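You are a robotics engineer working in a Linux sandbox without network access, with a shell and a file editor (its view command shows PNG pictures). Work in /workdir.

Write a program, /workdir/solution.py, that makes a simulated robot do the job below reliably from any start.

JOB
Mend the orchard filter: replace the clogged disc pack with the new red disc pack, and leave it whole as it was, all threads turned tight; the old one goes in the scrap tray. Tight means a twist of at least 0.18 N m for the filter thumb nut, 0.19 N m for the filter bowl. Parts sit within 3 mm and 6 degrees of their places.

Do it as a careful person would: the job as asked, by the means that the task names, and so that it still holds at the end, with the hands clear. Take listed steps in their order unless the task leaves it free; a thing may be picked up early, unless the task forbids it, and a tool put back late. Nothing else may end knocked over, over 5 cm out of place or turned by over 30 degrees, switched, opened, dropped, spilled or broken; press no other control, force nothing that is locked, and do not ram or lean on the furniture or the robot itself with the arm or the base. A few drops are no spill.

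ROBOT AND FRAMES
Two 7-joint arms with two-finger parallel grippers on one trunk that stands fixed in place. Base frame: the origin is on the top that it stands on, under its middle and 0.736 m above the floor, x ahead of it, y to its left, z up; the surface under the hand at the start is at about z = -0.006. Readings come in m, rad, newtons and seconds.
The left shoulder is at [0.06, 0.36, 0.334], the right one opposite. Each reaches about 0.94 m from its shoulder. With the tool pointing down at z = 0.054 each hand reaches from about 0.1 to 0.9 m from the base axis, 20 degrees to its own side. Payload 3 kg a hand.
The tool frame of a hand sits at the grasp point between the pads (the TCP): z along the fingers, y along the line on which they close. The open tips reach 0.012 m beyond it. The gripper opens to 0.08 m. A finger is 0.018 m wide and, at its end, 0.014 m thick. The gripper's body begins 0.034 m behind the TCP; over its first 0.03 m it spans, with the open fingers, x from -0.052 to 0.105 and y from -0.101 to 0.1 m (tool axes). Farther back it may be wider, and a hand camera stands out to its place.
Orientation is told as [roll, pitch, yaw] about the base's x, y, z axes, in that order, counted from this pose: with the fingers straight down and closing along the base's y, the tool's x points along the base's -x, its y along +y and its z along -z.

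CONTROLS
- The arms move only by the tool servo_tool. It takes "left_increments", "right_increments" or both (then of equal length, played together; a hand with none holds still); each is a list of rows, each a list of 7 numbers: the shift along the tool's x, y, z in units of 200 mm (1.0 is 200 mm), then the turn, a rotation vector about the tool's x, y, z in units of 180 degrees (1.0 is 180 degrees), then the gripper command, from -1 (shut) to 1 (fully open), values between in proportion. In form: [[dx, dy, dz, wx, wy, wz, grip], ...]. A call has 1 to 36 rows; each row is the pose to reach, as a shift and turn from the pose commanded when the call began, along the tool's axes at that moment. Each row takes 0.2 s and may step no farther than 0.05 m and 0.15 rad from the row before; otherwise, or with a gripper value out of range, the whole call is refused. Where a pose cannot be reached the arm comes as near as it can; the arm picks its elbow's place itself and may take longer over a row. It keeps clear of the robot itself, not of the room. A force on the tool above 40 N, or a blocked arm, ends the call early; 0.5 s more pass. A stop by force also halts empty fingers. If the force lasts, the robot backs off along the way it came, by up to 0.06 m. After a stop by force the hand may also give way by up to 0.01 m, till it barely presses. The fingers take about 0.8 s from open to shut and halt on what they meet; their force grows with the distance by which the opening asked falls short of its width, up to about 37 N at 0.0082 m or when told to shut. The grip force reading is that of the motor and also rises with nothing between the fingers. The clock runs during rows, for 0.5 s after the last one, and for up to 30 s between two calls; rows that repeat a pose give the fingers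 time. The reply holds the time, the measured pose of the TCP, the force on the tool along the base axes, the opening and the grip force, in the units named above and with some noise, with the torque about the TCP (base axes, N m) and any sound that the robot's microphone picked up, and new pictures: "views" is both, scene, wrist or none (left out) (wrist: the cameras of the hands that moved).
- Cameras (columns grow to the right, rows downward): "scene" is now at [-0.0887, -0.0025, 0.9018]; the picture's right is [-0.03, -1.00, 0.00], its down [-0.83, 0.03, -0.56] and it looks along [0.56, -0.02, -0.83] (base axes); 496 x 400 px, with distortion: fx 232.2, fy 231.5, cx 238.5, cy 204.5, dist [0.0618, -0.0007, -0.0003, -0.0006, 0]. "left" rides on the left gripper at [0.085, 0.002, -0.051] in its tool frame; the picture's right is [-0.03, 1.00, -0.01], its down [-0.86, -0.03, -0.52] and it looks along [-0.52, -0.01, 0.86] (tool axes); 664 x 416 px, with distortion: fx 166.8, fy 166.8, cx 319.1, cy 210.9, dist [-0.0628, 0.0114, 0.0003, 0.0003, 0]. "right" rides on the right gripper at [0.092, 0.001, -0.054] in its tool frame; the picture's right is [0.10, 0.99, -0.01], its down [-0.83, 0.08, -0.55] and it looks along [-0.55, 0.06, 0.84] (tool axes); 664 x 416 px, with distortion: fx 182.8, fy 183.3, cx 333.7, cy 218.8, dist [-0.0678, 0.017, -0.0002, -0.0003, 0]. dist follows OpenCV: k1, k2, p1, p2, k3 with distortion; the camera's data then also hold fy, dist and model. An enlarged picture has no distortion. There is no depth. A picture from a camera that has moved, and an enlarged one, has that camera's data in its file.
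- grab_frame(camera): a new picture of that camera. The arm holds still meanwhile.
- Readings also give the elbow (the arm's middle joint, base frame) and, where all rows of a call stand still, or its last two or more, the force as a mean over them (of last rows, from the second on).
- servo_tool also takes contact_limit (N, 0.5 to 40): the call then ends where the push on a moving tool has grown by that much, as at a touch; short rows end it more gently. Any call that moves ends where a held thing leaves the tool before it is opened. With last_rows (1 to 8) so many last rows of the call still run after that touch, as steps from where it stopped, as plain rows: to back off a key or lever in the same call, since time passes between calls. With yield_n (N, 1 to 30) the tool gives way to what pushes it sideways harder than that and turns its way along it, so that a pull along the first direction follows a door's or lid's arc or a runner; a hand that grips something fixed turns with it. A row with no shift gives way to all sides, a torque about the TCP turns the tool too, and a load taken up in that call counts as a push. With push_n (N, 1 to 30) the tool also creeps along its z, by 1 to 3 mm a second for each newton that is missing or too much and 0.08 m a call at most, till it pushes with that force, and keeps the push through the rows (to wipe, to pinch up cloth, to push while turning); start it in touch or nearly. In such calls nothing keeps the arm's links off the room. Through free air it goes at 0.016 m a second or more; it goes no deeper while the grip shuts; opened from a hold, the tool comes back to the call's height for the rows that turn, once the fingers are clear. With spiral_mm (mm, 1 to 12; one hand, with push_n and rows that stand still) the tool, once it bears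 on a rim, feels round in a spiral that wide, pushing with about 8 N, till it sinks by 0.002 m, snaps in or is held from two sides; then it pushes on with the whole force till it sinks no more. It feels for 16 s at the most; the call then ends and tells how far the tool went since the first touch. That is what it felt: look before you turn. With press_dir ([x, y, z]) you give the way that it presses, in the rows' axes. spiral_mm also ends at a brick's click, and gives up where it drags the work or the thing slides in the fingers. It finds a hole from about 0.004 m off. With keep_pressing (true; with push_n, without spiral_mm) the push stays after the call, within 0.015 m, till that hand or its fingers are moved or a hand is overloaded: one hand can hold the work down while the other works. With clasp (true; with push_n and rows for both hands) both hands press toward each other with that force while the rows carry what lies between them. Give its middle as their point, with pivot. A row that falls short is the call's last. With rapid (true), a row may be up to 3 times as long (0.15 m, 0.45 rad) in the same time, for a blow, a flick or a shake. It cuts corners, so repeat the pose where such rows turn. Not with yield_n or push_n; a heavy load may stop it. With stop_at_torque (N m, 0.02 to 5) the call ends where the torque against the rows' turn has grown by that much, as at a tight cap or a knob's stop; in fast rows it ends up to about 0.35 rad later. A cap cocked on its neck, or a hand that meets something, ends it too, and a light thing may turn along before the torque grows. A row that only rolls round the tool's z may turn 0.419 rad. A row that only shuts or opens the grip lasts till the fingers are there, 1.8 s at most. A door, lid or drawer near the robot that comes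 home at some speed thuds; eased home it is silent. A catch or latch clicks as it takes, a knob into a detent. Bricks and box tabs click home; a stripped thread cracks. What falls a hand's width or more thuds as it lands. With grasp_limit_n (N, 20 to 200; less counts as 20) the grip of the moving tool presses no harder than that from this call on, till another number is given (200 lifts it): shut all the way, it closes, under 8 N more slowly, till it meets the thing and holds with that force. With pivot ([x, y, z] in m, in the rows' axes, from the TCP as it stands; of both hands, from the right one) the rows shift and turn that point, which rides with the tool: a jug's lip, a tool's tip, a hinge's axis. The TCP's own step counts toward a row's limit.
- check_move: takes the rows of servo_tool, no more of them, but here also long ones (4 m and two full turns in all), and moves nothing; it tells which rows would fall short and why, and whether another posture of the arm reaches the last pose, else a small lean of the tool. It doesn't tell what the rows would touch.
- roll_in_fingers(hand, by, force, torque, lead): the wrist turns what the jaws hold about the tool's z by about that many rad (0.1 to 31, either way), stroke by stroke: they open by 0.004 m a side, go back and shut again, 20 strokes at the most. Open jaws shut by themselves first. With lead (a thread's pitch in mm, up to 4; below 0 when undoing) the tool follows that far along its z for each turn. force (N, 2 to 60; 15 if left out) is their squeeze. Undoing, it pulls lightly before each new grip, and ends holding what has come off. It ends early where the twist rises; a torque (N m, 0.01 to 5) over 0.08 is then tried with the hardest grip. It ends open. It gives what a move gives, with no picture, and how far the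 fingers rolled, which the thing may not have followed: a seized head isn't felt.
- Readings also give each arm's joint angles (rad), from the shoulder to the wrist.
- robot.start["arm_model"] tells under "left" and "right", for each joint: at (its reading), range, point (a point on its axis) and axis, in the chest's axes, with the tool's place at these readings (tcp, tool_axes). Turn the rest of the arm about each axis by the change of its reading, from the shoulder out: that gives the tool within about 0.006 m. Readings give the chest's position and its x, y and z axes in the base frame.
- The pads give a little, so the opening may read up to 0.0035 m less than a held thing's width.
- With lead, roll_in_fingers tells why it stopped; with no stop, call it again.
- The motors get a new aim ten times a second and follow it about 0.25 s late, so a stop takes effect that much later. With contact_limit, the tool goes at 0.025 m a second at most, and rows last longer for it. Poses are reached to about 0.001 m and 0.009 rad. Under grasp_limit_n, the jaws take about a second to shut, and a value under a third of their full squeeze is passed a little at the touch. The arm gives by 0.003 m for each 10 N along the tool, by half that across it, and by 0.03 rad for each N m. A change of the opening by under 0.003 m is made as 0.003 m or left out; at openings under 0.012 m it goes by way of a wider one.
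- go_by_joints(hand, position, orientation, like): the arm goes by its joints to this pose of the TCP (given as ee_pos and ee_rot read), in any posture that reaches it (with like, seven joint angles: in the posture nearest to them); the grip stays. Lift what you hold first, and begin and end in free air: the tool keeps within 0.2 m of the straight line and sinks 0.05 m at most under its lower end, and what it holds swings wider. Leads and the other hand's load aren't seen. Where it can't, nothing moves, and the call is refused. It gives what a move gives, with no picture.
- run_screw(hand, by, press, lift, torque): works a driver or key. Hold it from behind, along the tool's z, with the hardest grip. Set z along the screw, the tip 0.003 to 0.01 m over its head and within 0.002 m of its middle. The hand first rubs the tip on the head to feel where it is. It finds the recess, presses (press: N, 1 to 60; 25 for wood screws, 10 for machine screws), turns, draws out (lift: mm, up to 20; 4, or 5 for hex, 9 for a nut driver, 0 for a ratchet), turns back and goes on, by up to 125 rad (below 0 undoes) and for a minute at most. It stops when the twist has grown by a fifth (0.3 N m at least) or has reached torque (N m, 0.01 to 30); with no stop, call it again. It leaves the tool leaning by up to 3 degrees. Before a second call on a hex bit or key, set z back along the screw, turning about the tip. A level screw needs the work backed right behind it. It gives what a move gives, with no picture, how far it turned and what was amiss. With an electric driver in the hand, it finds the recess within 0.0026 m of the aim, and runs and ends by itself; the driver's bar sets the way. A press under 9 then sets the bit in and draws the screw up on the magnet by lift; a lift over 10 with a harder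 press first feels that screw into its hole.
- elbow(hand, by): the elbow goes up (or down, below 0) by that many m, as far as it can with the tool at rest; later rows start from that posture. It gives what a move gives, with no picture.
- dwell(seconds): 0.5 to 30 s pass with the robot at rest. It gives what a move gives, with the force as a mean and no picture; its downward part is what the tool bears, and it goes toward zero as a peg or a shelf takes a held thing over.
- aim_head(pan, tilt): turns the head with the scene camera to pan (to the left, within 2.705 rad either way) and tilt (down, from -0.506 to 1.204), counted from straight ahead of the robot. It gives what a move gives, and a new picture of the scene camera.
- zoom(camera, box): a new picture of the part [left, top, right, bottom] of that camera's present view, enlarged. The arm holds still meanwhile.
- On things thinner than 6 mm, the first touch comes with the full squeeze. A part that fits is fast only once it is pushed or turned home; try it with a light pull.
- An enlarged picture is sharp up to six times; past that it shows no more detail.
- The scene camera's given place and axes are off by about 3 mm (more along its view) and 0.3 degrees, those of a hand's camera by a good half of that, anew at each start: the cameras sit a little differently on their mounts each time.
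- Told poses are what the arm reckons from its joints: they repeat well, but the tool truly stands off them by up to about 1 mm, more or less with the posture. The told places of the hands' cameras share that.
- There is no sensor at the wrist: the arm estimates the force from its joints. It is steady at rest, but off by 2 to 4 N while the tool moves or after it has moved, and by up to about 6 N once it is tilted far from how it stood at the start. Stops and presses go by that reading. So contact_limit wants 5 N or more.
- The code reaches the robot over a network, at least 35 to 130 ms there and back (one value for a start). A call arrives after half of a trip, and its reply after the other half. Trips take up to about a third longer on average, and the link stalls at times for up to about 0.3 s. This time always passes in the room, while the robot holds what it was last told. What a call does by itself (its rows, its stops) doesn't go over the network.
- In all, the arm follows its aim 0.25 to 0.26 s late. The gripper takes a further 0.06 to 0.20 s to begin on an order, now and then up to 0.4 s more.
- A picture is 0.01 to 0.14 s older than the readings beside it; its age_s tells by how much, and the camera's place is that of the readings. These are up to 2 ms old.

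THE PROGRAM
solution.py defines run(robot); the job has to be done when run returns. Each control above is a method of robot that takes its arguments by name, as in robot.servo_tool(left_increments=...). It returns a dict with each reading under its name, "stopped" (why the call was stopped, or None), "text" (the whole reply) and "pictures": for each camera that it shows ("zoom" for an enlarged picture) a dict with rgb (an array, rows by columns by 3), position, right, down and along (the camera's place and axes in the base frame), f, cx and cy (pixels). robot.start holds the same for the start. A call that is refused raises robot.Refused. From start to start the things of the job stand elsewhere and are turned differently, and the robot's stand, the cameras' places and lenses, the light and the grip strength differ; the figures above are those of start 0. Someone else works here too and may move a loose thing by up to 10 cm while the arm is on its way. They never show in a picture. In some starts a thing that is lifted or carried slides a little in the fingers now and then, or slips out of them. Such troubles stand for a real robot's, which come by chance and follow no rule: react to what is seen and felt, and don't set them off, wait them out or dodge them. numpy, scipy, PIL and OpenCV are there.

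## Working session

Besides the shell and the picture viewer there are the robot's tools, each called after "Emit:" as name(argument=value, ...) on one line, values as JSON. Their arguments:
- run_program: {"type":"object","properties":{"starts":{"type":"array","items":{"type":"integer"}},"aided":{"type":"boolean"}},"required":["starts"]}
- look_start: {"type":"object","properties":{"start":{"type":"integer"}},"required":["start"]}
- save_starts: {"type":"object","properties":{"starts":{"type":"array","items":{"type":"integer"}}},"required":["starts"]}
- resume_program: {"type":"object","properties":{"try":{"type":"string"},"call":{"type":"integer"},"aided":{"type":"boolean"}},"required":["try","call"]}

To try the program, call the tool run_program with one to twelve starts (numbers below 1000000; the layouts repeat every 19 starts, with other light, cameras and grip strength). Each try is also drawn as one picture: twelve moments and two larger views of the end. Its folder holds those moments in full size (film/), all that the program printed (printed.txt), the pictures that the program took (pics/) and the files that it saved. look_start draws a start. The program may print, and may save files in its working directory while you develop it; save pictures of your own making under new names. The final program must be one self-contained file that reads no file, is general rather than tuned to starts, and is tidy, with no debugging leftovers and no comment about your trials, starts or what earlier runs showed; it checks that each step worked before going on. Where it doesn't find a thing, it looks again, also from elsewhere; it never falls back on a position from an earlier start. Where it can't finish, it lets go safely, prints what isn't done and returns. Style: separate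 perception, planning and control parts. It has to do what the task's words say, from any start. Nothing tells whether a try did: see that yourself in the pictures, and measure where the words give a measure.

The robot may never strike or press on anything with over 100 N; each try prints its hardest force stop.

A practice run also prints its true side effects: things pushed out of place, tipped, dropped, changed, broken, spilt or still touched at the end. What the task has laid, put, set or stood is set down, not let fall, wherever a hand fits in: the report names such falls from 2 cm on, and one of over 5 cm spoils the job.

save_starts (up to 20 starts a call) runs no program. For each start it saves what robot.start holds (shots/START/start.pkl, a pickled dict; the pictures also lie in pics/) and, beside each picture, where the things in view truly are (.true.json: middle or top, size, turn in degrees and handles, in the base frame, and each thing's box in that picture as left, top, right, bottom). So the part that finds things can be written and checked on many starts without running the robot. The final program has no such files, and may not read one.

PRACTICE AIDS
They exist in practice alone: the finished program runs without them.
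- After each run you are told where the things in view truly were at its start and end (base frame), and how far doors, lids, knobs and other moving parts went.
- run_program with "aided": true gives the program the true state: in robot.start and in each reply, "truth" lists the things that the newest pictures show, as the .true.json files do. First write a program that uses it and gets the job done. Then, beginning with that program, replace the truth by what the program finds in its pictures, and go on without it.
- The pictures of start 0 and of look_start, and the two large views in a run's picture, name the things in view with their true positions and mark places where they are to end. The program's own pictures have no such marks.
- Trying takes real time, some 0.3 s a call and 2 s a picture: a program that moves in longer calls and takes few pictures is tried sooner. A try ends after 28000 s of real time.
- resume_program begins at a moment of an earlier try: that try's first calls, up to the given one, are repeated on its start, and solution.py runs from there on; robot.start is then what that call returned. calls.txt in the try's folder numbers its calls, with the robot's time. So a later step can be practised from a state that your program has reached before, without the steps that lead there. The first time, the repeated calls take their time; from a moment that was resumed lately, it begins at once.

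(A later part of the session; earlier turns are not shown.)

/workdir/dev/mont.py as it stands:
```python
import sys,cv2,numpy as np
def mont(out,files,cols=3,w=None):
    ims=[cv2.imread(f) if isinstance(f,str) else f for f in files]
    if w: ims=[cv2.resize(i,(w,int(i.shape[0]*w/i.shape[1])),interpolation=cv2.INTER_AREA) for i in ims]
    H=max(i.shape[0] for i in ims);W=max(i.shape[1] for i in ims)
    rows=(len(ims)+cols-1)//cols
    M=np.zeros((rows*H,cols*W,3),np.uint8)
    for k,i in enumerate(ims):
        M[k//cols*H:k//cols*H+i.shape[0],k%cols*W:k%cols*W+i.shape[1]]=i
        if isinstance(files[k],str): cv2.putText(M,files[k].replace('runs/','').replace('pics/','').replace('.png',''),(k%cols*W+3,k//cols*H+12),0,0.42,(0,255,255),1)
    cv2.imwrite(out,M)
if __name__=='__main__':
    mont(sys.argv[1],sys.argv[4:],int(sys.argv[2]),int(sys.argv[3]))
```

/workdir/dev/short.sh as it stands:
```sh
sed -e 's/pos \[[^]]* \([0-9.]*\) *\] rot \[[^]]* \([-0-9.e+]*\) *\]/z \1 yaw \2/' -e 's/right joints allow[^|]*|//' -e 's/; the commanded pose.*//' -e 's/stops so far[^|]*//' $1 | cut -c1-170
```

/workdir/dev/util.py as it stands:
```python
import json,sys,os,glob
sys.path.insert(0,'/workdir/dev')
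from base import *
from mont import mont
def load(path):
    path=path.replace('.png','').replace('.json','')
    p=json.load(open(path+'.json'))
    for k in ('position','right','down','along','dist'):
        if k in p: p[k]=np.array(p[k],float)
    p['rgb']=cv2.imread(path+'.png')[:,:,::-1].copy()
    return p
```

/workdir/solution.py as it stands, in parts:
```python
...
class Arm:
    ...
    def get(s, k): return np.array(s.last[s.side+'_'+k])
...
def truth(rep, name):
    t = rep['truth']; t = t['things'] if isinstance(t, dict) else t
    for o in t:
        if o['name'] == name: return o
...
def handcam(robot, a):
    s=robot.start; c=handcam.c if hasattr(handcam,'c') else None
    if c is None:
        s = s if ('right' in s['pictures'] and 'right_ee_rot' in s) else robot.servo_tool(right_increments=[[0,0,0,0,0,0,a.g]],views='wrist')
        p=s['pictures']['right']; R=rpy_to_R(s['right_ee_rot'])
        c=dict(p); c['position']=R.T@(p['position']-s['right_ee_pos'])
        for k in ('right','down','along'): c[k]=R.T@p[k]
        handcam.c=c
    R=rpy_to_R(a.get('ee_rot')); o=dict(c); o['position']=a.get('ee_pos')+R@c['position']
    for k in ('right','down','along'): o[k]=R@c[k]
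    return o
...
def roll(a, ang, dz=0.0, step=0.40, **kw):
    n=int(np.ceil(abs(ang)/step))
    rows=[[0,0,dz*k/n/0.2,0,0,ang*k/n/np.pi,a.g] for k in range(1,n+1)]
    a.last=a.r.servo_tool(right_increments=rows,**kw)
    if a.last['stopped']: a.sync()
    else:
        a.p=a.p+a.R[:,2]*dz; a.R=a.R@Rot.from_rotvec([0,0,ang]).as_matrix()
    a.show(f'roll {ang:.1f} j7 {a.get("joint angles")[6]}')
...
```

```bash
cd /workdir; sh dev/short.sh runs/011_start0/printed.txt | head -62
```

```text
[623.6] shut z 0.1506 yaw 2.177 F [-2.8 -6.9  2.1] T [ 0.87 -0.49 -0.19] w 0.0282 gf 37.1 stop None
    truth [('filter head', [0.483, -0.098, 0.073], 63.0, 0), ('filter thumb nut', [0.483, -0.098, 0.146], 158.0, 0)]
[624.7] roll 0.1 j7 -0.744 z 0.1505 yaw 2.129 F [-0.8 -2.7  2.5] T [ 0.08 -0.2   0.14] w 0.0281 gf 37.7 stop None
[625.7] roll 0.1 j7 -0.688 z 0.1505 yaw  F [ 0.4 -2.4  1.9] T [ 0.17 -0.15  0.32] w 0.0281 gf 36.9 stop None
[626.6] roll 0.1 j7 -0.632 z 0.1505 yaw 2.012 F [ 0.4 -4.1  1.5] T [0.37 0.08 0.5 ] w 0.0281 gf 36.7 stop None
    truth [('filter head', [0.483, -0.098, 0.073], 63.0, 0), ('filter thumb nut', [0.483, -0.098, 0.146], 152.0, 0)]
[627.7] roll 0.1 j7 -0.572 z 0.1504 yaw 1.955 F [ 0.1 -4.   1. ] T [0.37 0.01 0.32] w 0.0281 gf 37.2 stop None
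[628.6] roll 0.1 j7 -0.517 z 0.1504 yaw 1.899 F [-0.6 -4.3  2.8] T [ 0.38 -0.11  0.53] w 0.0281 gf 37.1 stop None
[629.6] roll 0.1 j7 -0.454 z 0.1503 yaw 1.836 F [-0.8 -1.7  1.3] T [ 0.12 -0.36  0.35] w 0.0282 gf 37.1 stop None
    truth [('filter head', [0.483, -0.098, 0.073], 63.0, 0), ('filter thumb nut', [0.483, -0.098, 0.146], 144.0, 0)]
[630.6] roll 0.1 j7 -0.398 z 0.1503 yaw 1.779 F [-0.2 -1.9  1.8] T [ 0.16 -0.34  0.48] w 0.0282 gf 37.0 stop None
[631.6] roll 0.1 j7 -0.339 z 0.1504 yaw 1.716 F [0.3 0.5 2. ] T [ 0.03 -0.07  0.34] w 0.0286 gf 37.4 stop None
[632.5] roll 0.1 j7 -0.264 z 0.1503 yaw 1.642 F [-1.  -1.7  2. ] T [ 0.25 -0.14  0.06] w 0.0286 gf 37.4 stop None
    truth [('filter head', [0.483, -0.098, 0.073], 63.0, 0), ('filter thumb nut', [0.483, -0.098, 0.146], 136.0, 0)]
[634.0] open z 0.1503 yaw 1.639 F [-2.  -1.3  1.9] T [ 0.02 -0.23  0.  ] w 0.0554 gf 0.1 stop None
[643.7] bowl z  yaw 0.005 F [-0.6 -2.9  3. ] T [ 0.33 -0.21 -0.22] w 0.0311 gf 36.9 stop None
[650.5] roll -2.7 j7 -2.88 z 0.3139 yaw -2.006 F [-1.3 -0.9  0.6] T [ 0.05 -0.27 -0.22] w 0.0311 gf 36.9 stop None
[657.6] down z 0.1942 yaw -2. F [-4.7 -6.1  0. ] T [ 0.22 -0.18 -0.08] w 0.0309 gf 36.4 stop stopped in row 32 (right hand): the force on the tool changed by as much as w
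    truth [('filter head', [0.483, -0.098, 0.073], 63.0, 0), ('filter bowl', [0.483, -0.097, 0.129], 174.0, 0)]
[660.8] roll 5.0 j7 1.951 z 0.1919 yaw -0.717 F [ 2.9 -5.3  0.1] T [ 0.35 -0.44 -0.12] w 0.0309 gf 36.7 stop None
    truth [('filter head', [0.483, -0.098, 0.073], 63.0, 0), ('filter bowl', [0.483, -0.097, 0.127], -112.0, 0)]
[665.6] roll -5.0 j7 -2.896 z 0.1924 yaw -1.995 F [-0.7 -3.   1.3] T [ 0.29 -0.11 -0.02] w 0.044 gf 0.0 stop None
[670.2] roll 5.0 j7 1.969 z 0.1899 yaw -0.724 F [-2.  -1.3  2.7] T [ 0.3  -0.24 -0.27] w 0.0308 gf 37.5 stop None
    truth [('filter head', [0.483, -0.098, 0.073], 63.0, 0), ('filter bowl', [0.483, -0.098, 0.124], -38.0, 0)]
[674.4] roll -5.0 j7 -2.899 z 0.1897 yaw -1.993 F [ 0.3 -3.3  2.2] T [ 0.37 -0.12 -0.16] w 0.0439 gf 0.1 stop None
[679.0] roll 5.0 j7 1.977 z 0.1872 yaw -0.724 F [-1.2 -2.1  1.6] T [ 0.4  -0.36 -0.22] w 0.0309 gf 37.2 stop None
    truth [('filter head', [0.483, -0.098, 0.073], 63.0, 0), ('filter bowl', [0.483, -0.098, 0.122], 35.0, 0)]
[683.2] roll -5.0 j7 -2.896 z 0.1875 yaw -1.995 F [-0.3 -1.8  1.3] T [ 0.16 -0.08 -0.22] w 0.044 gf 0.1 stop None
[688.6] roll 5.0 j7 0.695 z  yaw 0.632 F [-1.7 -2.6  1. ] T [ 0.2  -0.16 -0.28] w 0.0309 gf 37.1 stop stopped in row 11 (right hand): the torque grew by the amount asked
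    truth [('filter head', [0.483, -0.098, 0.073], 63.0, 0), ('filter bowl', [0.483, -0.098, 0.12], -173.0, 0)]
[690.4] roll -0.6 j7 0.108 z 0.1862 yaw 1.236 F [-1.6 -3.4  2.1] T [ 0.34 -0.29 -0.24] w 0.0309 gf 36.8 stop None
    truth [('filter head', [0.483, -0.098, 0.073], 63.0, 0), ('filter bowl', [0.483, -0.098, 0.12], -139.0, 0)]
[692.6] roll -1.1 j7 -0.981 z 0.1859 yaw 2.351e+00 F [-1.1 -1.2  0.5] T [ 0.22 -0.28 -0.17] w 0.0439 gf 0.0 stop None
[695.0] roll 0.1 j7 -0.918 z 0.1859 yaw 2.288 F [ 0.2 -1.2  2.3] T [ 0.2  -0.16 -0.14] w 0.0308 gf 36.9 stop None
[696.0] roll 0.1 j7 -0.86 z 0.1859 yaw 2.229 F [1.5 3.  2.1] T [ 0.08 -0.06 -0.3 ] w 0.0308 gf 37.3 stop None
[697.0] roll 0.1 j7 -0.801 z 0.1859 yaw 2.168 F [0.7 2.7 1.9] T [ 0.1  -0.15 -0.01] w 0.0308 gf 36.9 stop None
    truth [('filter head', [0.483, -0.098, 0.073], 63.0, 0), ('filter bowl', [0.483, -0.098, 0.12], -149.0, 0)]
[698.0] roll 0.1 j7 -0.742 z 0.1858 yaw 2.106 F [0.4 4.  1.1] T [-0.07 -0.14 -0.2 ] w 0.0308 gf 37.0 stop None
[698.9] roll 0.1 j7 -0.679 z 0.1858 yaw 2.044e+00 F [0.7 2.5 1.9] T [ 0.23 -0.13 -0.14] w 0.0308 gf 36.8 stop None
[699.9] roll 0.1 j7 -0.62 z 0.1858 yaw 1.985 F [-1.8  1.3  2.3] T [ 0.12 -0.43 -0.14] w 0.0308 gf 36.8 stop None
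    truth [('filter head', [0.483, -0.098, 0.073], 63.0, 0), ('filter bowl', [0.483, -0.098, 0.12], -160.0, 0)]
[700.9] roll 0.1 j7 -0.565 z 0.1857 yaw 1.929 F [0.1 1.1 2.1] T [ 0.32 -0.3   0.01] w 0.0308 gf 36.7 stop None
[701.9] roll 0.1 j7 -0.506 z 0.1857 yaw 1.867 F [0.7 2.5 1.1] T [ 0.23 -0.24 -0.03] w 0.0308 gf 37.1 stop None
[702.9] roll 0.1 j7 -0.452 z 0.1857 yaw 1.812 F [ 1.2  1.6 -0.2] T [ 0.15 -0.14 -0.01] w 0.0308 gf 36.4 stop None
    truth [('filter head', [0.483, -0.098, 0.073], 63.0, 0), ('filter bowl', [0.483, -0.098, 0.12], -169.0, 0)]
[703.9] roll 0.1 j7 -0.394 z 0.1857 yaw 1.756 F [2.7 2.4 0.1] T [0.21 0.03 0.1 ] w 0.0308 gf 36.7 stop None
[705.0] roll 0.1 j7 -0.332 z 0.1856 yaw 1.689e+00 F [0.7 0.8 0.5] T [ 0.15 -0.27  0.02] w 0.0308 gf 37.1 stop None
[705.9] roll 0.1 j7 -0.276 z 0.1856 yaw 1.632 F [ 0.6 -0.4  1.7] T [ 0.4  -0.02  0.21] w 0.0308 gf 36.6 stop None
    truth [('filter head', [0.483, -0.098, 0.073], 63.0, 0), ('filter bowl', [0.483, -0.098, 0.12], -180.0, 0)]
[707.0] roll 0.1 j7 -0.223 z 0.1856 yaw 1.578 F [-0.5 -0.1  1.7] T [ 0.32 -0.17  0.08] w 0.0308 gf 36.6 stop None
[707.9] roll 0.1 j7 -0.162 z 0.1856 yaw 1.519 F [1.1 1.  1.7] T [ 0.2  -0.12  0.18] w 0.0308 gf 36.9 stop None
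[708.9] roll 0.1 j7 -0.108 z 0.1855 yaw 1.463 F [-2.1 -2.9  2. ] T [ 0.36 -0.45  0.28] w 0.0309 gf 37.0 stop None
    truth [('filter head', [0.483, -0.098, 0.073], 63.0, 0), ('filter bowl', [0.483, -0.098, 0.12], 173.0, 0)]
[709.9] roll 0.1 j7 -0.047 z 0.1856 yaw 1.398 F [ 0.1 -0.7  2.4] T [ 0.09 -0.1   0.25] w 0.0309 gf 37.2 stop None
[710.8] roll 0.1 j7 0.012 z 0.1855 yaw 1.335 F [-0.9  0.3  1.9] T [ 0.14 -0.25  0.24] w 0.0309 gf 37.1 stop None
[711.8] roll 0.1 j7 0.063 z 0.1856 yaw 1.283e+00 F [-0.9 -1.3  2.1] T [-0.04 -0.23  0.32] w 0.0309 gf 36.7 stop None
    truth [('filter head', [0.483, -0.098, 0.073], 63.0, 0), ('filter bowl', [0.483, -0.098, 0.12], 173.0, 0)]
```

```bash
cd /workdir && mkdir -p src
cat > src/10_head.py <<'EOF'
"""Mends the orchard filter: swaps the clogged disc pack for the red one and screws it shut again.

The file has four parts: what is known of the things, perception, planning and control.
All lengths are in metres and all angles in radians; places are in the base frame.
"""
import itertools
import math
from dataclasses import dataclass

import cv2
import numpy as np
from scipy import ndimage
from scipy.spatial.transform import Rotation

# ======================================================================================
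# Geometry
# ======================================================================================

X, Y, UP = np.eye(3)
FINGERS_DOWN = np.diag([-1.0, 1.0, -1.0])


def unit(vector):
    return vector / np.linalg.norm(vector, axis=-1, keepdims=True)


def turn(rotation_vector):
    return Rotation.from_rotvec(rotation_vector).as_matrix()


def heading(angle):
    return np.array([math.cos(angle), math.sin(angle), 0.0])


def angle_between(a, b):
    return math.atan2(np.linalg.norm(np.cross(a, b)), a @ b)


def swing(a, b):
    """The shortest rotation that takes direction a to direction b."""
    normal = np.cross(a, b)
    return turn(normal / max(np.linalg.norm(normal), 1e-12) * angle_between(a, b))


def lattice(reach, step):
    """Shifts on a grid that fills the box of the given half sizes."""
    counts = np.round(np.asarray(reach) / step).astype(int)
    return np.array(list(itertools.product(*(range(-n, n + 1) for n in counts)))) * step


def around(centre, radius):
    return centre + radius * np.vstack([np.eye(3), -np.eye(3)])


class Pose:
    """A rigid placement: position p and rotation R."""

    def __init__(self, p=(0.0, 0.0, 0.0), R=np.eye(3)):
        self.p = np.array(p, float)
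        self.R = np.array(R, float)

    def __matmul__(self, other):
        if isinstance(other, Pose):
            return Pose(self.p + self.R @ other.p, self.R @ other.R)
        return np.asarray(other) @ self.R.T + self.p

    def inverse(self):
        return Pose(-self.R.T @ self.p, self.R.T)

    def shifted(self, shift):
        return Pose(self.p + shift, self.R)

    def at_height(self, z):
        return Pose([self.p[0], self.p[1], z], self.R)

    @property
    def axis(self):
        return self.R[:, 2]

    @property
    def lean(self):
        """The angle between the z axis and the vertical, whichever end is up."""
        return math.acos(min(1.0, abs(self.R[2, 2])))


class Shape:
    """Samples of a solid's edges: point, direction, and the normals of the two faces that meet."""

    def __init__(self, samples):
        self.samples = np.asarray(samples, float)

    def __add__(self, other):
        return Shape(np.concatenate([self.samples, other.samples]))

    @property
    def points(self):
        return self.samples[:, 0]

    def outline(self, eye):
        """The points and directions of the edges that bound the solid as seen from the eye."""
        sight = eye - self.points
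        first, second = (np.sum(sight * self.samples[:, k], axis=1) > 0 for k in (2, 3))
        return self.points[first != second], self.samples[first != second, 1]


def polygon(radius, sides):
    return radius * np.array([heading(2 * math.pi * k / sides) for k in range(sides)])


def rectangle(x0, x1, y0, y1):
    return np.array([[x0, y0, 0], [x1, y0, 0], [x1, y1, 0], [x0, y1, 0]], float)


def edge(start, end, first, second, spacing):
    count = max(1, round(np.linalg.norm(end - start) / spacing))
    return [(start + (end - start) * (k + 0.5) / count, unit(end - start), first, second)
            for k in range(count)]


def prism(corners, low, high, spacing=0.002, ends=(True, True)):
    """An upright prism over a counterclockwise polygon, with or without its lower and upper rim."""
    following = np.roll(corners, -1, axis=0)
    normals = unit(np.cross(following - corners, UP))
    samples = []
    for a, b, normal, previous in zip(corners, following, normals, np.roll(normals, 1, axis=0)):
        samples += edge(a + low * UP, a + high * UP, normal, previous, spacing)
        for wanted, z, face in zip(ends, (low, high), (-UP, UP)):
            if wanted:
                samples += edge(a + z * UP, b + z * UP, normal, face, spacing)
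    return Shape(samples)


def mouths(corners, heights, spacing=0.002):
    """Rims that show whenever their face does; a face at a negative height looks down."""
    return Shape([sample for z in heights for a, b in zip(corners, np.roll(corners, -1, axis=0))
                  for sample in edge(a + z * UP, b + z * UP, np.sign(z) * UP, 0 * UP, spacing)])


EOF
cat > src/30_picture.py <<'EOF'
# ======================================================================================
# Perception
# ======================================================================================


class Camera:
    """A camera's place and lens."""

    def __init__(self, data):
        axes = np.column_stack([data["right"], data["down"], data["along"]])
        self.pose = Pose(data["position"], Rotation.from_matrix(axes).as_matrix())
        self.focal = np.array([data["f"], data.get("fy", data["f"])])
        self.centre = np.array([data["cx"], data["cy"]])
        self.radial = data["dist"][:2] if "dist" in data else (0.0, 0.0)
        self.size = np.array(data["rgb"].shape[1::-1])

    def project(self, points):
        local = (np.asarray(points) - self.pose.p) @ self.pose.R
        flat = local[..., :2] / np.maximum(local[..., 2:], 1e-3)
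        r2 = np.sum(flat ** 2, axis=-1, keepdims=True)
        return self.centre + self.focal * flat * (1 + r2 * (self.radial[0] + r2 * self.radial[1]))

    def contains(self, pixels):
        return np.all((pixels >= 1) & (pixels <= self.size - 2), axis=-1)

    def pixels_per_metre(self, point):
        return self.focal[0] / max((point - self.pose.p) @ self.pose.axis, 0.02)

    def box_round(self, points):
        """The box to enlarge so that the points fill the picture, at most six times."""
        pixels = self.project(points)
        low, high = pixels.min(axis=0), pixels.max(axis=0)
        half = self.size / 2 * np.clip(np.max((high - low) / self.size), 1 / 6, 1)
        middle = np.clip((low + high) / 2, half, self.size - half)
        return [int(round(v)) for v in (*(middle - half), *(middle + half))]


def sample(image, pixels):
    """The image's values at a two-dimensional array of pixel places."""
    return cv2.remap(image, pixels.astype(np.float32), None, cv2.INTER_LINEAR,
                     borderMode=cv2.BORDER_REPLICATE)


class Picture(Camera):
    """An enlarged picture, with the means to find edges in it."""

    def __init__(self, data):
        super().__init__(data)
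        self.rgb = data["rgb"].astype(np.float32)
        self.tone = np.log(self.rgb + 25)
        self._smoothed = {}
        self._directions = {}

    def smoothed(self, sigma):
        if sigma not in self._smoothed:
            self._smoothed[sigma] = cv2.GaussianBlur(self.rgb, (0, 0), sigma)
        return self._smoothed[sigma]

    def directions(self, sigma):
        """Per pixel the doubled angle of the edge there, as a vector that fades for weak edges."""
        if sigma not in self._directions:
            gy, gx = np.gradient(cv2.GaussianBlur(self.tone, (0, 0), sigma), axis=(0, 1))
            xx, yy, xy = (np.sum(a * b, axis=2) for a, b in ((gx, gx), (gy, gy), (gx, gy)))
            total = xx + yy + (0.05 / math.hypot(sigma, 1)) ** 2
            self._directions[sigma] = np.dstack([(xx - yy) / total, 2 * xy / total])
        return self._directions[sigma]

    def outline(self, shape, pose):
        """The shape's outline: its points in the base frame and their normals in the picture."""
        points, directions = shape.outline(pose.inverse() @ self.pose.p)
        points = pose @ points
        along = unit(self.project(points + 1e-4 * directions @ pose.R.T) - self.project(points))
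        return points, np.column_stack([-along[:, 1], along[:, 0]])

    def agreement(self, shape, pose, shifts, step):
        """For each shift of the pose, how well the outline follows edges, from -1 to 1."""
        points, normals = self.outline(shape, pose)
        sigma = 2 ** (round(2 * math.log2(max(1, 0.5 * step * self.pixels_per_metre(points[0])))) / 2)
        doubled = np.column_stack([normals[:, 0] ** 2 - normals[:, 1] ** 2,
                                   2 * normals[:, 0] * normals[:, 1]])
        pixels = self.project(points + shifts[:, None])
        match = np.sum(sample(self.directions(sigma), pixels) * doubled, axis=2)
        return np.mean(match * self.contains(pixels), axis=1)

    def nearest_edges(self, pixels, normals, reach):
        """Along each normal: the distance to the clearest edge nearby, and its weight (0 to 1)."""
        steps = np.linspace(-reach - 1, reach + 1, 2 * round(2 * reach) + 5)
        spacing = steps[1] - steps[0]
        line = pixels[:, None] + steps[:, None] * normals[:, None]
        aside = np.column_stack([normals[:, 1], -normals[:, 0]])[:, None]
        profile = np.mean([sample(self.smoothed(1.0), line + k * aside) for k in (-2, 0, 2)], axis=0)
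        slope = np.linalg.norm(np.gradient(profile, spacing, axis=1), axis=2)
        level = ndimage.maximum_filter1d(profile.mean(axis=2), 13, axis=1) + 25
        peak = slope >= ndimage.maximum_filter1d(slope, 3, axis=1)
        peak[:, [0, -1]] = False
        clarity = peak * slope / (slope + 0.05 * level)
        best = np.clip(np.argmax(clarity * np.exp(-0.5 * (steps / reach) ** 2), axis=1),
                       1, len(steps) - 2)
        rows = np.arange(len(pixels))
        before, at, after = (slope[rows, best + k] for k in (-1, 0, 1))
        fine = np.clip(0.5 * (before - after) / np.minimum(before - 2 * at + after, -1e-6), -1, 1)
        weight = np.clip((clarity[rows, best] - 0.15) / 0.35, 0, 1) * self.contains(pixels)
        return steps[best] + fine * spacing, weight


@dataclass
class Fit:
    pose: Pose
    support: float      # the share of the outline that lies on edges


def refine(pictures, shape, pose, slack, reach):
    """Pulls the shape's outline onto the edges near it.

    slack tells how far the pose may plausibly be off: three shifts and three turns in its own axes.
    """
    start, support = pose, 0.0
    stiffness = np.diag(1 / np.maximum(slack, 1e-6) ** 2)
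    for shrink in (1, 1, 0.7, 0.5, 0.35, 0.25, 0.2, 0.2):
        off = np.r_[pose.R.T @ (pose.p - start.p), Rotation.from_matrix(start.R.T @ pose.R).as_rotvec()]
        matrix, pull, supports = stiffness.copy(), -stiffness @ off, []
        for picture in pictures:
            points, normals = picture.outline(shape, pose)
            pixels = picture.project(points)
            scale = picture.pixels_per_metre(points.mean(axis=0))
            span = max(2.0, shrink * reach * scale)
            gap, weight = picture.nearest_edges(pixels, normals, span)
            supports.append(np.mean(weight * np.exp(-0.5 * (gap / max(0.8, 0.00025 * scale)) ** 2)))
            motions = [*pose.R.T, *(np.cross(axis, points - pose.p) for axis in pose.R.T)]
            slopes = np.column_stack([np.sum((picture.project(points + 1e-5 * m) - pixels) * normals,
                                             axis=1) / 1e-5 for m in motions])
            weight = weight / (1 + (2 * gap / span) ** 2) ** 2 / (0.5 * span) ** 2
            matrix += slopes.T @ (slopes * weight[:, None])
            pull += slopes.T @ (weight * gap)
        change = np.linalg.solve(matrix, pull)
        pose = pose @ Pose(change[:3], turn(change[3:]))
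        support = float(np.mean(supports))
    return Fit(pose, support)


def search(pictures, shape, poses, shifts, step, slack, keep=4):
    """The best fit of the shape among the given poses, each tried at all shifts."""
    ranked = []
    for pose in poses:
        scores = sum(picture.agreement(shape, pose, shifts, step) for picture in pictures)
        for _ in range(math.ceil(keep / len(poses))):
            best = np.argmax(scores)
            ranked.append((scores[best], pose.shifted(shifts[best])))
            scores[np.linalg.norm(shifts - shifts[best], axis=1) < 2.5 * step] = -np.inf
    ranked.sort(key=lambda entry: -entry[0])
    fits = [refine(pictures, shape, pose, slack, 1.5 * step) for _, pose in ranked[:keep]]
    return max(fits, key=lambda fit: fit.support)


EOF
cat > dev/lib.py <<'EOF'
import glob,pickle,json,sys,time
for _f in sorted(glob.glob('/workdir/src/*.py')): exec(compile(open(_f).read(),_f,'exec'))
sys.path.insert(0,'/workdir/dev')
from mont import mont
from util import load, truth
np.set_printoptions(precision=4,suppress=True,linewidth=200)
def tool_of(r): return Pose(r['right_ee_pos'],Rotation.from_euler('xyz',r['right_ee_rot']).as_matrix()@FINGERS_DOWN)
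def draw(pic,shape,pose,im=None,col=(0,0,255),txt=None):
    if im is None: im=np.ascontiguousarray(pic.rgb[:,:,::-1].astype(np.uint8))
    for u,v in pic.project(pic.outline(shape,pose)[0]): cv2.circle(im,(int(u*16),int(v*16)),20,col,-1,cv2.LINE_AA,4)
    if txt: cv2.putText(im,txt,(5,25),0,0.8,(0,0,255),2)
    return im
S7=[1,2,3,4,6,8,9,12,15,16]
def log7(s): return pickle.load(open(f'/workdir/runs/007_start{s}/log.pkl','rb'))
EOF
cat > dev/t1.py <<'EOF'
from lib import *
knob=prism(polygon(0.0166,12),-0.018,-0.001,ends=(False,True))+mouths(polygon(0.0156,12),[1e-6])
ims=[]
for s in S7[:3]:
    L=log7(s); B=truth(L['start'],'filter bowl'); K=np.array([*B['centre'][:2],B['foot_top_z'][1]])
    for k in (0,3):
        pic=Picture(L[f'knob{k}']['pictures']['zoom'])
        t=time.time()
        f=search([pic],knob,[Pose(K,turn(UP*a)) for a in np.arange(4)*np.pi/24],lattice([.008,.008,.008],.001),.001,[.01,.01,.01,0,0,.3])
        print(s,k,(f.pose.p-K)*1000,f.support,time.time()-t)
        ims.append(draw(pic,knob,f.pose))
    ims.append(L['fing5']['pictures']['zoom']['rgb'][:,:,::-1])
mont('/workdir/my/a.png',ims,3)
EOF
cd dev && python3 t1.py
```

```text
1 0 [ 1.8946 -0.1815  2.0242] 0.6442455272306554 0.2775859832763672
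1 3 [ 0.1036 -1.5847  0.7132] 0.6546263175321696 0.28518104553222656
2 0 [-0.5719  0.1675 -0.3664] 0.7019054831236659 0.2641732692718506
2 3 [ 0.9155 -1.8099 -4.9873] 0.8613538516392273 0.257946252822876
3 0 [ 2.102   2.0336 -2.2702] 0.840175827180256 0.23808622360229492
3 3 [ 1.4813 -0.9054 -5.6733] 0.8645643451106815 0.23622965812683105
```

View /workdir/my/a.png

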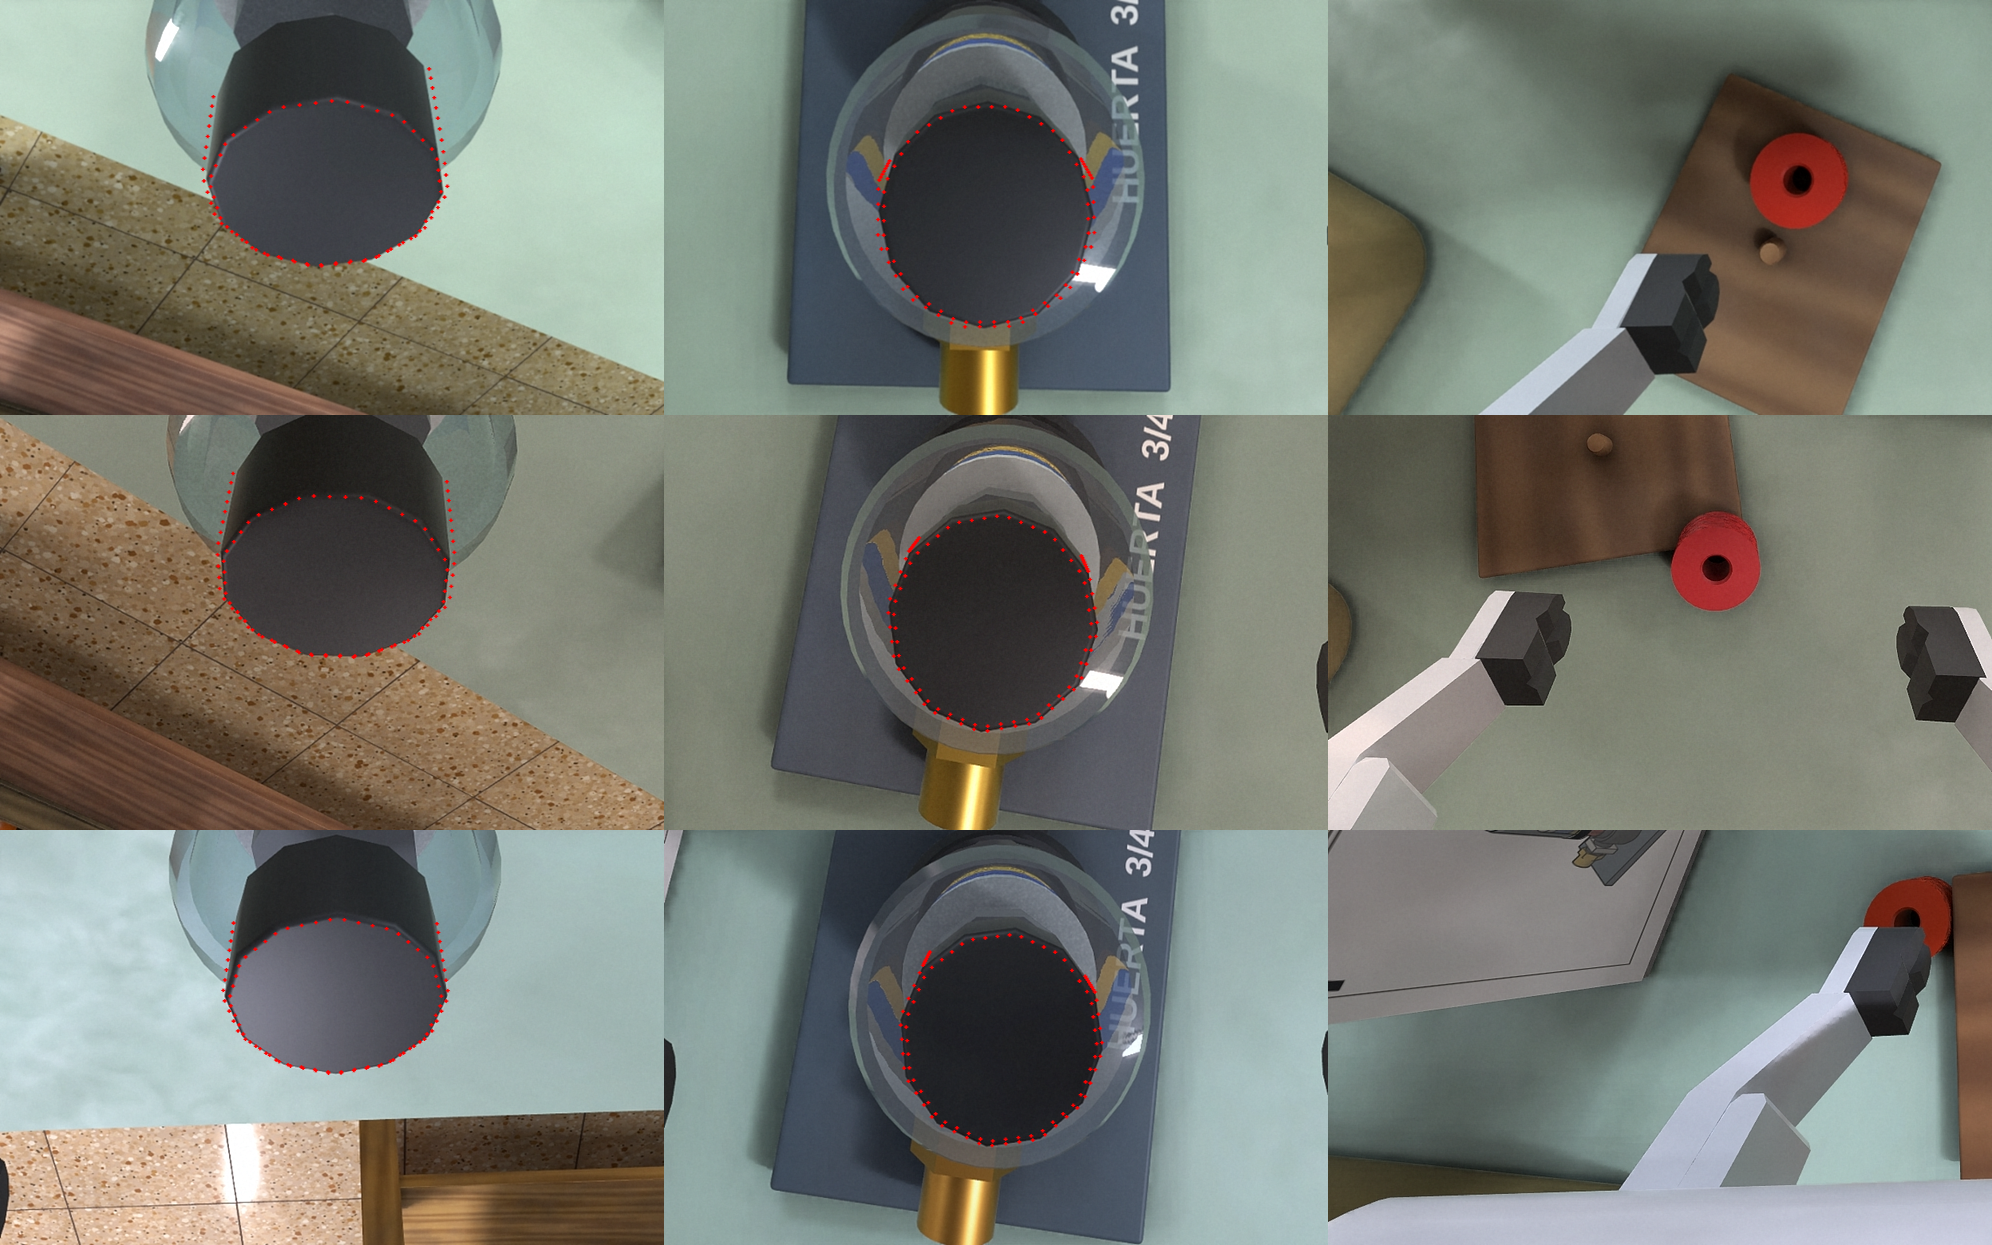

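```bash
cd /workdir && ls -la . src dev runs my | head -150
```

```text
.:
total 48
drwxr-xr-x  9 agent agent 4096 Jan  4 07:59 .
drwxr-xr-x 22 root  root  4096 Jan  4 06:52 ..
drwxr-xr-x  2 agent agent 4096 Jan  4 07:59 dev
drwxr-xr-x  2 agent agent 4096 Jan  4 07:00 my
drwxr-xr-x  2 agent agent 4096 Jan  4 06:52 pics
drwxr-xr-x 21 agent agent 4096 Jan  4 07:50 runs
drwxr-xr-x 22 agent agent 4096 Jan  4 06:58 shots
-rw-r--r--  1 agent agent 6448 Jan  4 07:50 solution.py
drwxr-xr-x  2 agent agent 4096 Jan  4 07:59 src
drwxr-xr-x  3 agent agent 4096 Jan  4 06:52 start0

dev:
total 36
drwxr-xr-x 2 agent agent 4096 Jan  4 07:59 .
drwxr-xr-x 9 agent agent 4096 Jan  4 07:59 ..
-rw-r--r-- 1 agent agent 5044 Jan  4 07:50 base.py
-rw-r--r-- 1 agent agent  821 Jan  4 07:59 lib.py
-rw-r--r-- 1 agent agent  764 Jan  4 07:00 mont.py
-rw-r--r-- 1 agent agent  193 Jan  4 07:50 short.sh
-rw-r--r-- 1 agent agent  673 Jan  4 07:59 t1.py
-rw-r--r-- 1 agent agent  373 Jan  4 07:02 util.py

my:
total 9180
drwxr-xr-x 2 agent agent    4096 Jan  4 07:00 .
drwxr-xr-x 9 agent agent    4096 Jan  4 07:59 ..
-rw-r--r-- 1 agent agent 3296046 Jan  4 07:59 a.png
-rw-r--r-- 1 agent agent  778370 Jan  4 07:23 b.png
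-rw-r--r-- 1 agent agent 2671313 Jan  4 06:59 scenes0.png
-rw-r--r-- 1 agent agent 2636971 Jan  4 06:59 scenes1.png

runs:
total 84
drwxr-xr-x 21 agent agent 4096 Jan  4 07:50 .
drwxr-xr-x  9 agent agent 4096 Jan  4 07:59 ..
drwxr-xr-x  4 agent agent 4096 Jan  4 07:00 002_start0
drwxr-xr-x  4 agent agent 4096 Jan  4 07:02 003_start0
drwxr-xr-x  4 agent agent 4096 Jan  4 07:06 004_start0
drwxr-xr-x  4 agent agent 4096 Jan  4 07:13 005_start0
drwxr-xr-x  4 agent agent 4096 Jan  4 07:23 006_start0
drwxr-xr-x  4 agent agent 4096 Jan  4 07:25 007_start1
drwxr-xr-x  4 agent agent 4096 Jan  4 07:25 007_start12
drwxr-xr-x  4 agent agent 4096 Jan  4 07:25 007_start15
drwxr-xr-x  4 agent agent 4096 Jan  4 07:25 007_start16
drwxr-xr-x  4 agent agent 4096 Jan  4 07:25 007_start2
drwxr-xr-x  4 agent agent 4096 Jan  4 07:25 007_start3
drwxr-xr-x  4 agent agent 4096 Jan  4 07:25 007_start4
drwxr-xr-x  4 agent agent 4096 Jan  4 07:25 007_start6
drwxr-xr-x  4 agent agent 4096 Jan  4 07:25 007_start8
drwxr-xr-x  4 agent agent 4096 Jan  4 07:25 007_start9
drwxr-xr-x  4 agent agent 4096 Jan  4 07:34 008_start0
drwxr-xr-x  4 agent agent 4096 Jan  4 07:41 009_start0
drwxr-xr-x  4 agent agent 4096 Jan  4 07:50 010_start0
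drwxr-xr-x  4 agent agent 4096 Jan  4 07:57 011_start0

src:
total 24
drwxr-xr-x 2 agent agent 4096 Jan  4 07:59 .
drwxr-xr-x 9 agent agent 4096 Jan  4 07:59 ..
-rw-r--r-- 1 agent agent 4596 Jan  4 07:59 10_head.py
-rw-r--r-- 1 agent agent 7750 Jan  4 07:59 30_picture.py
```

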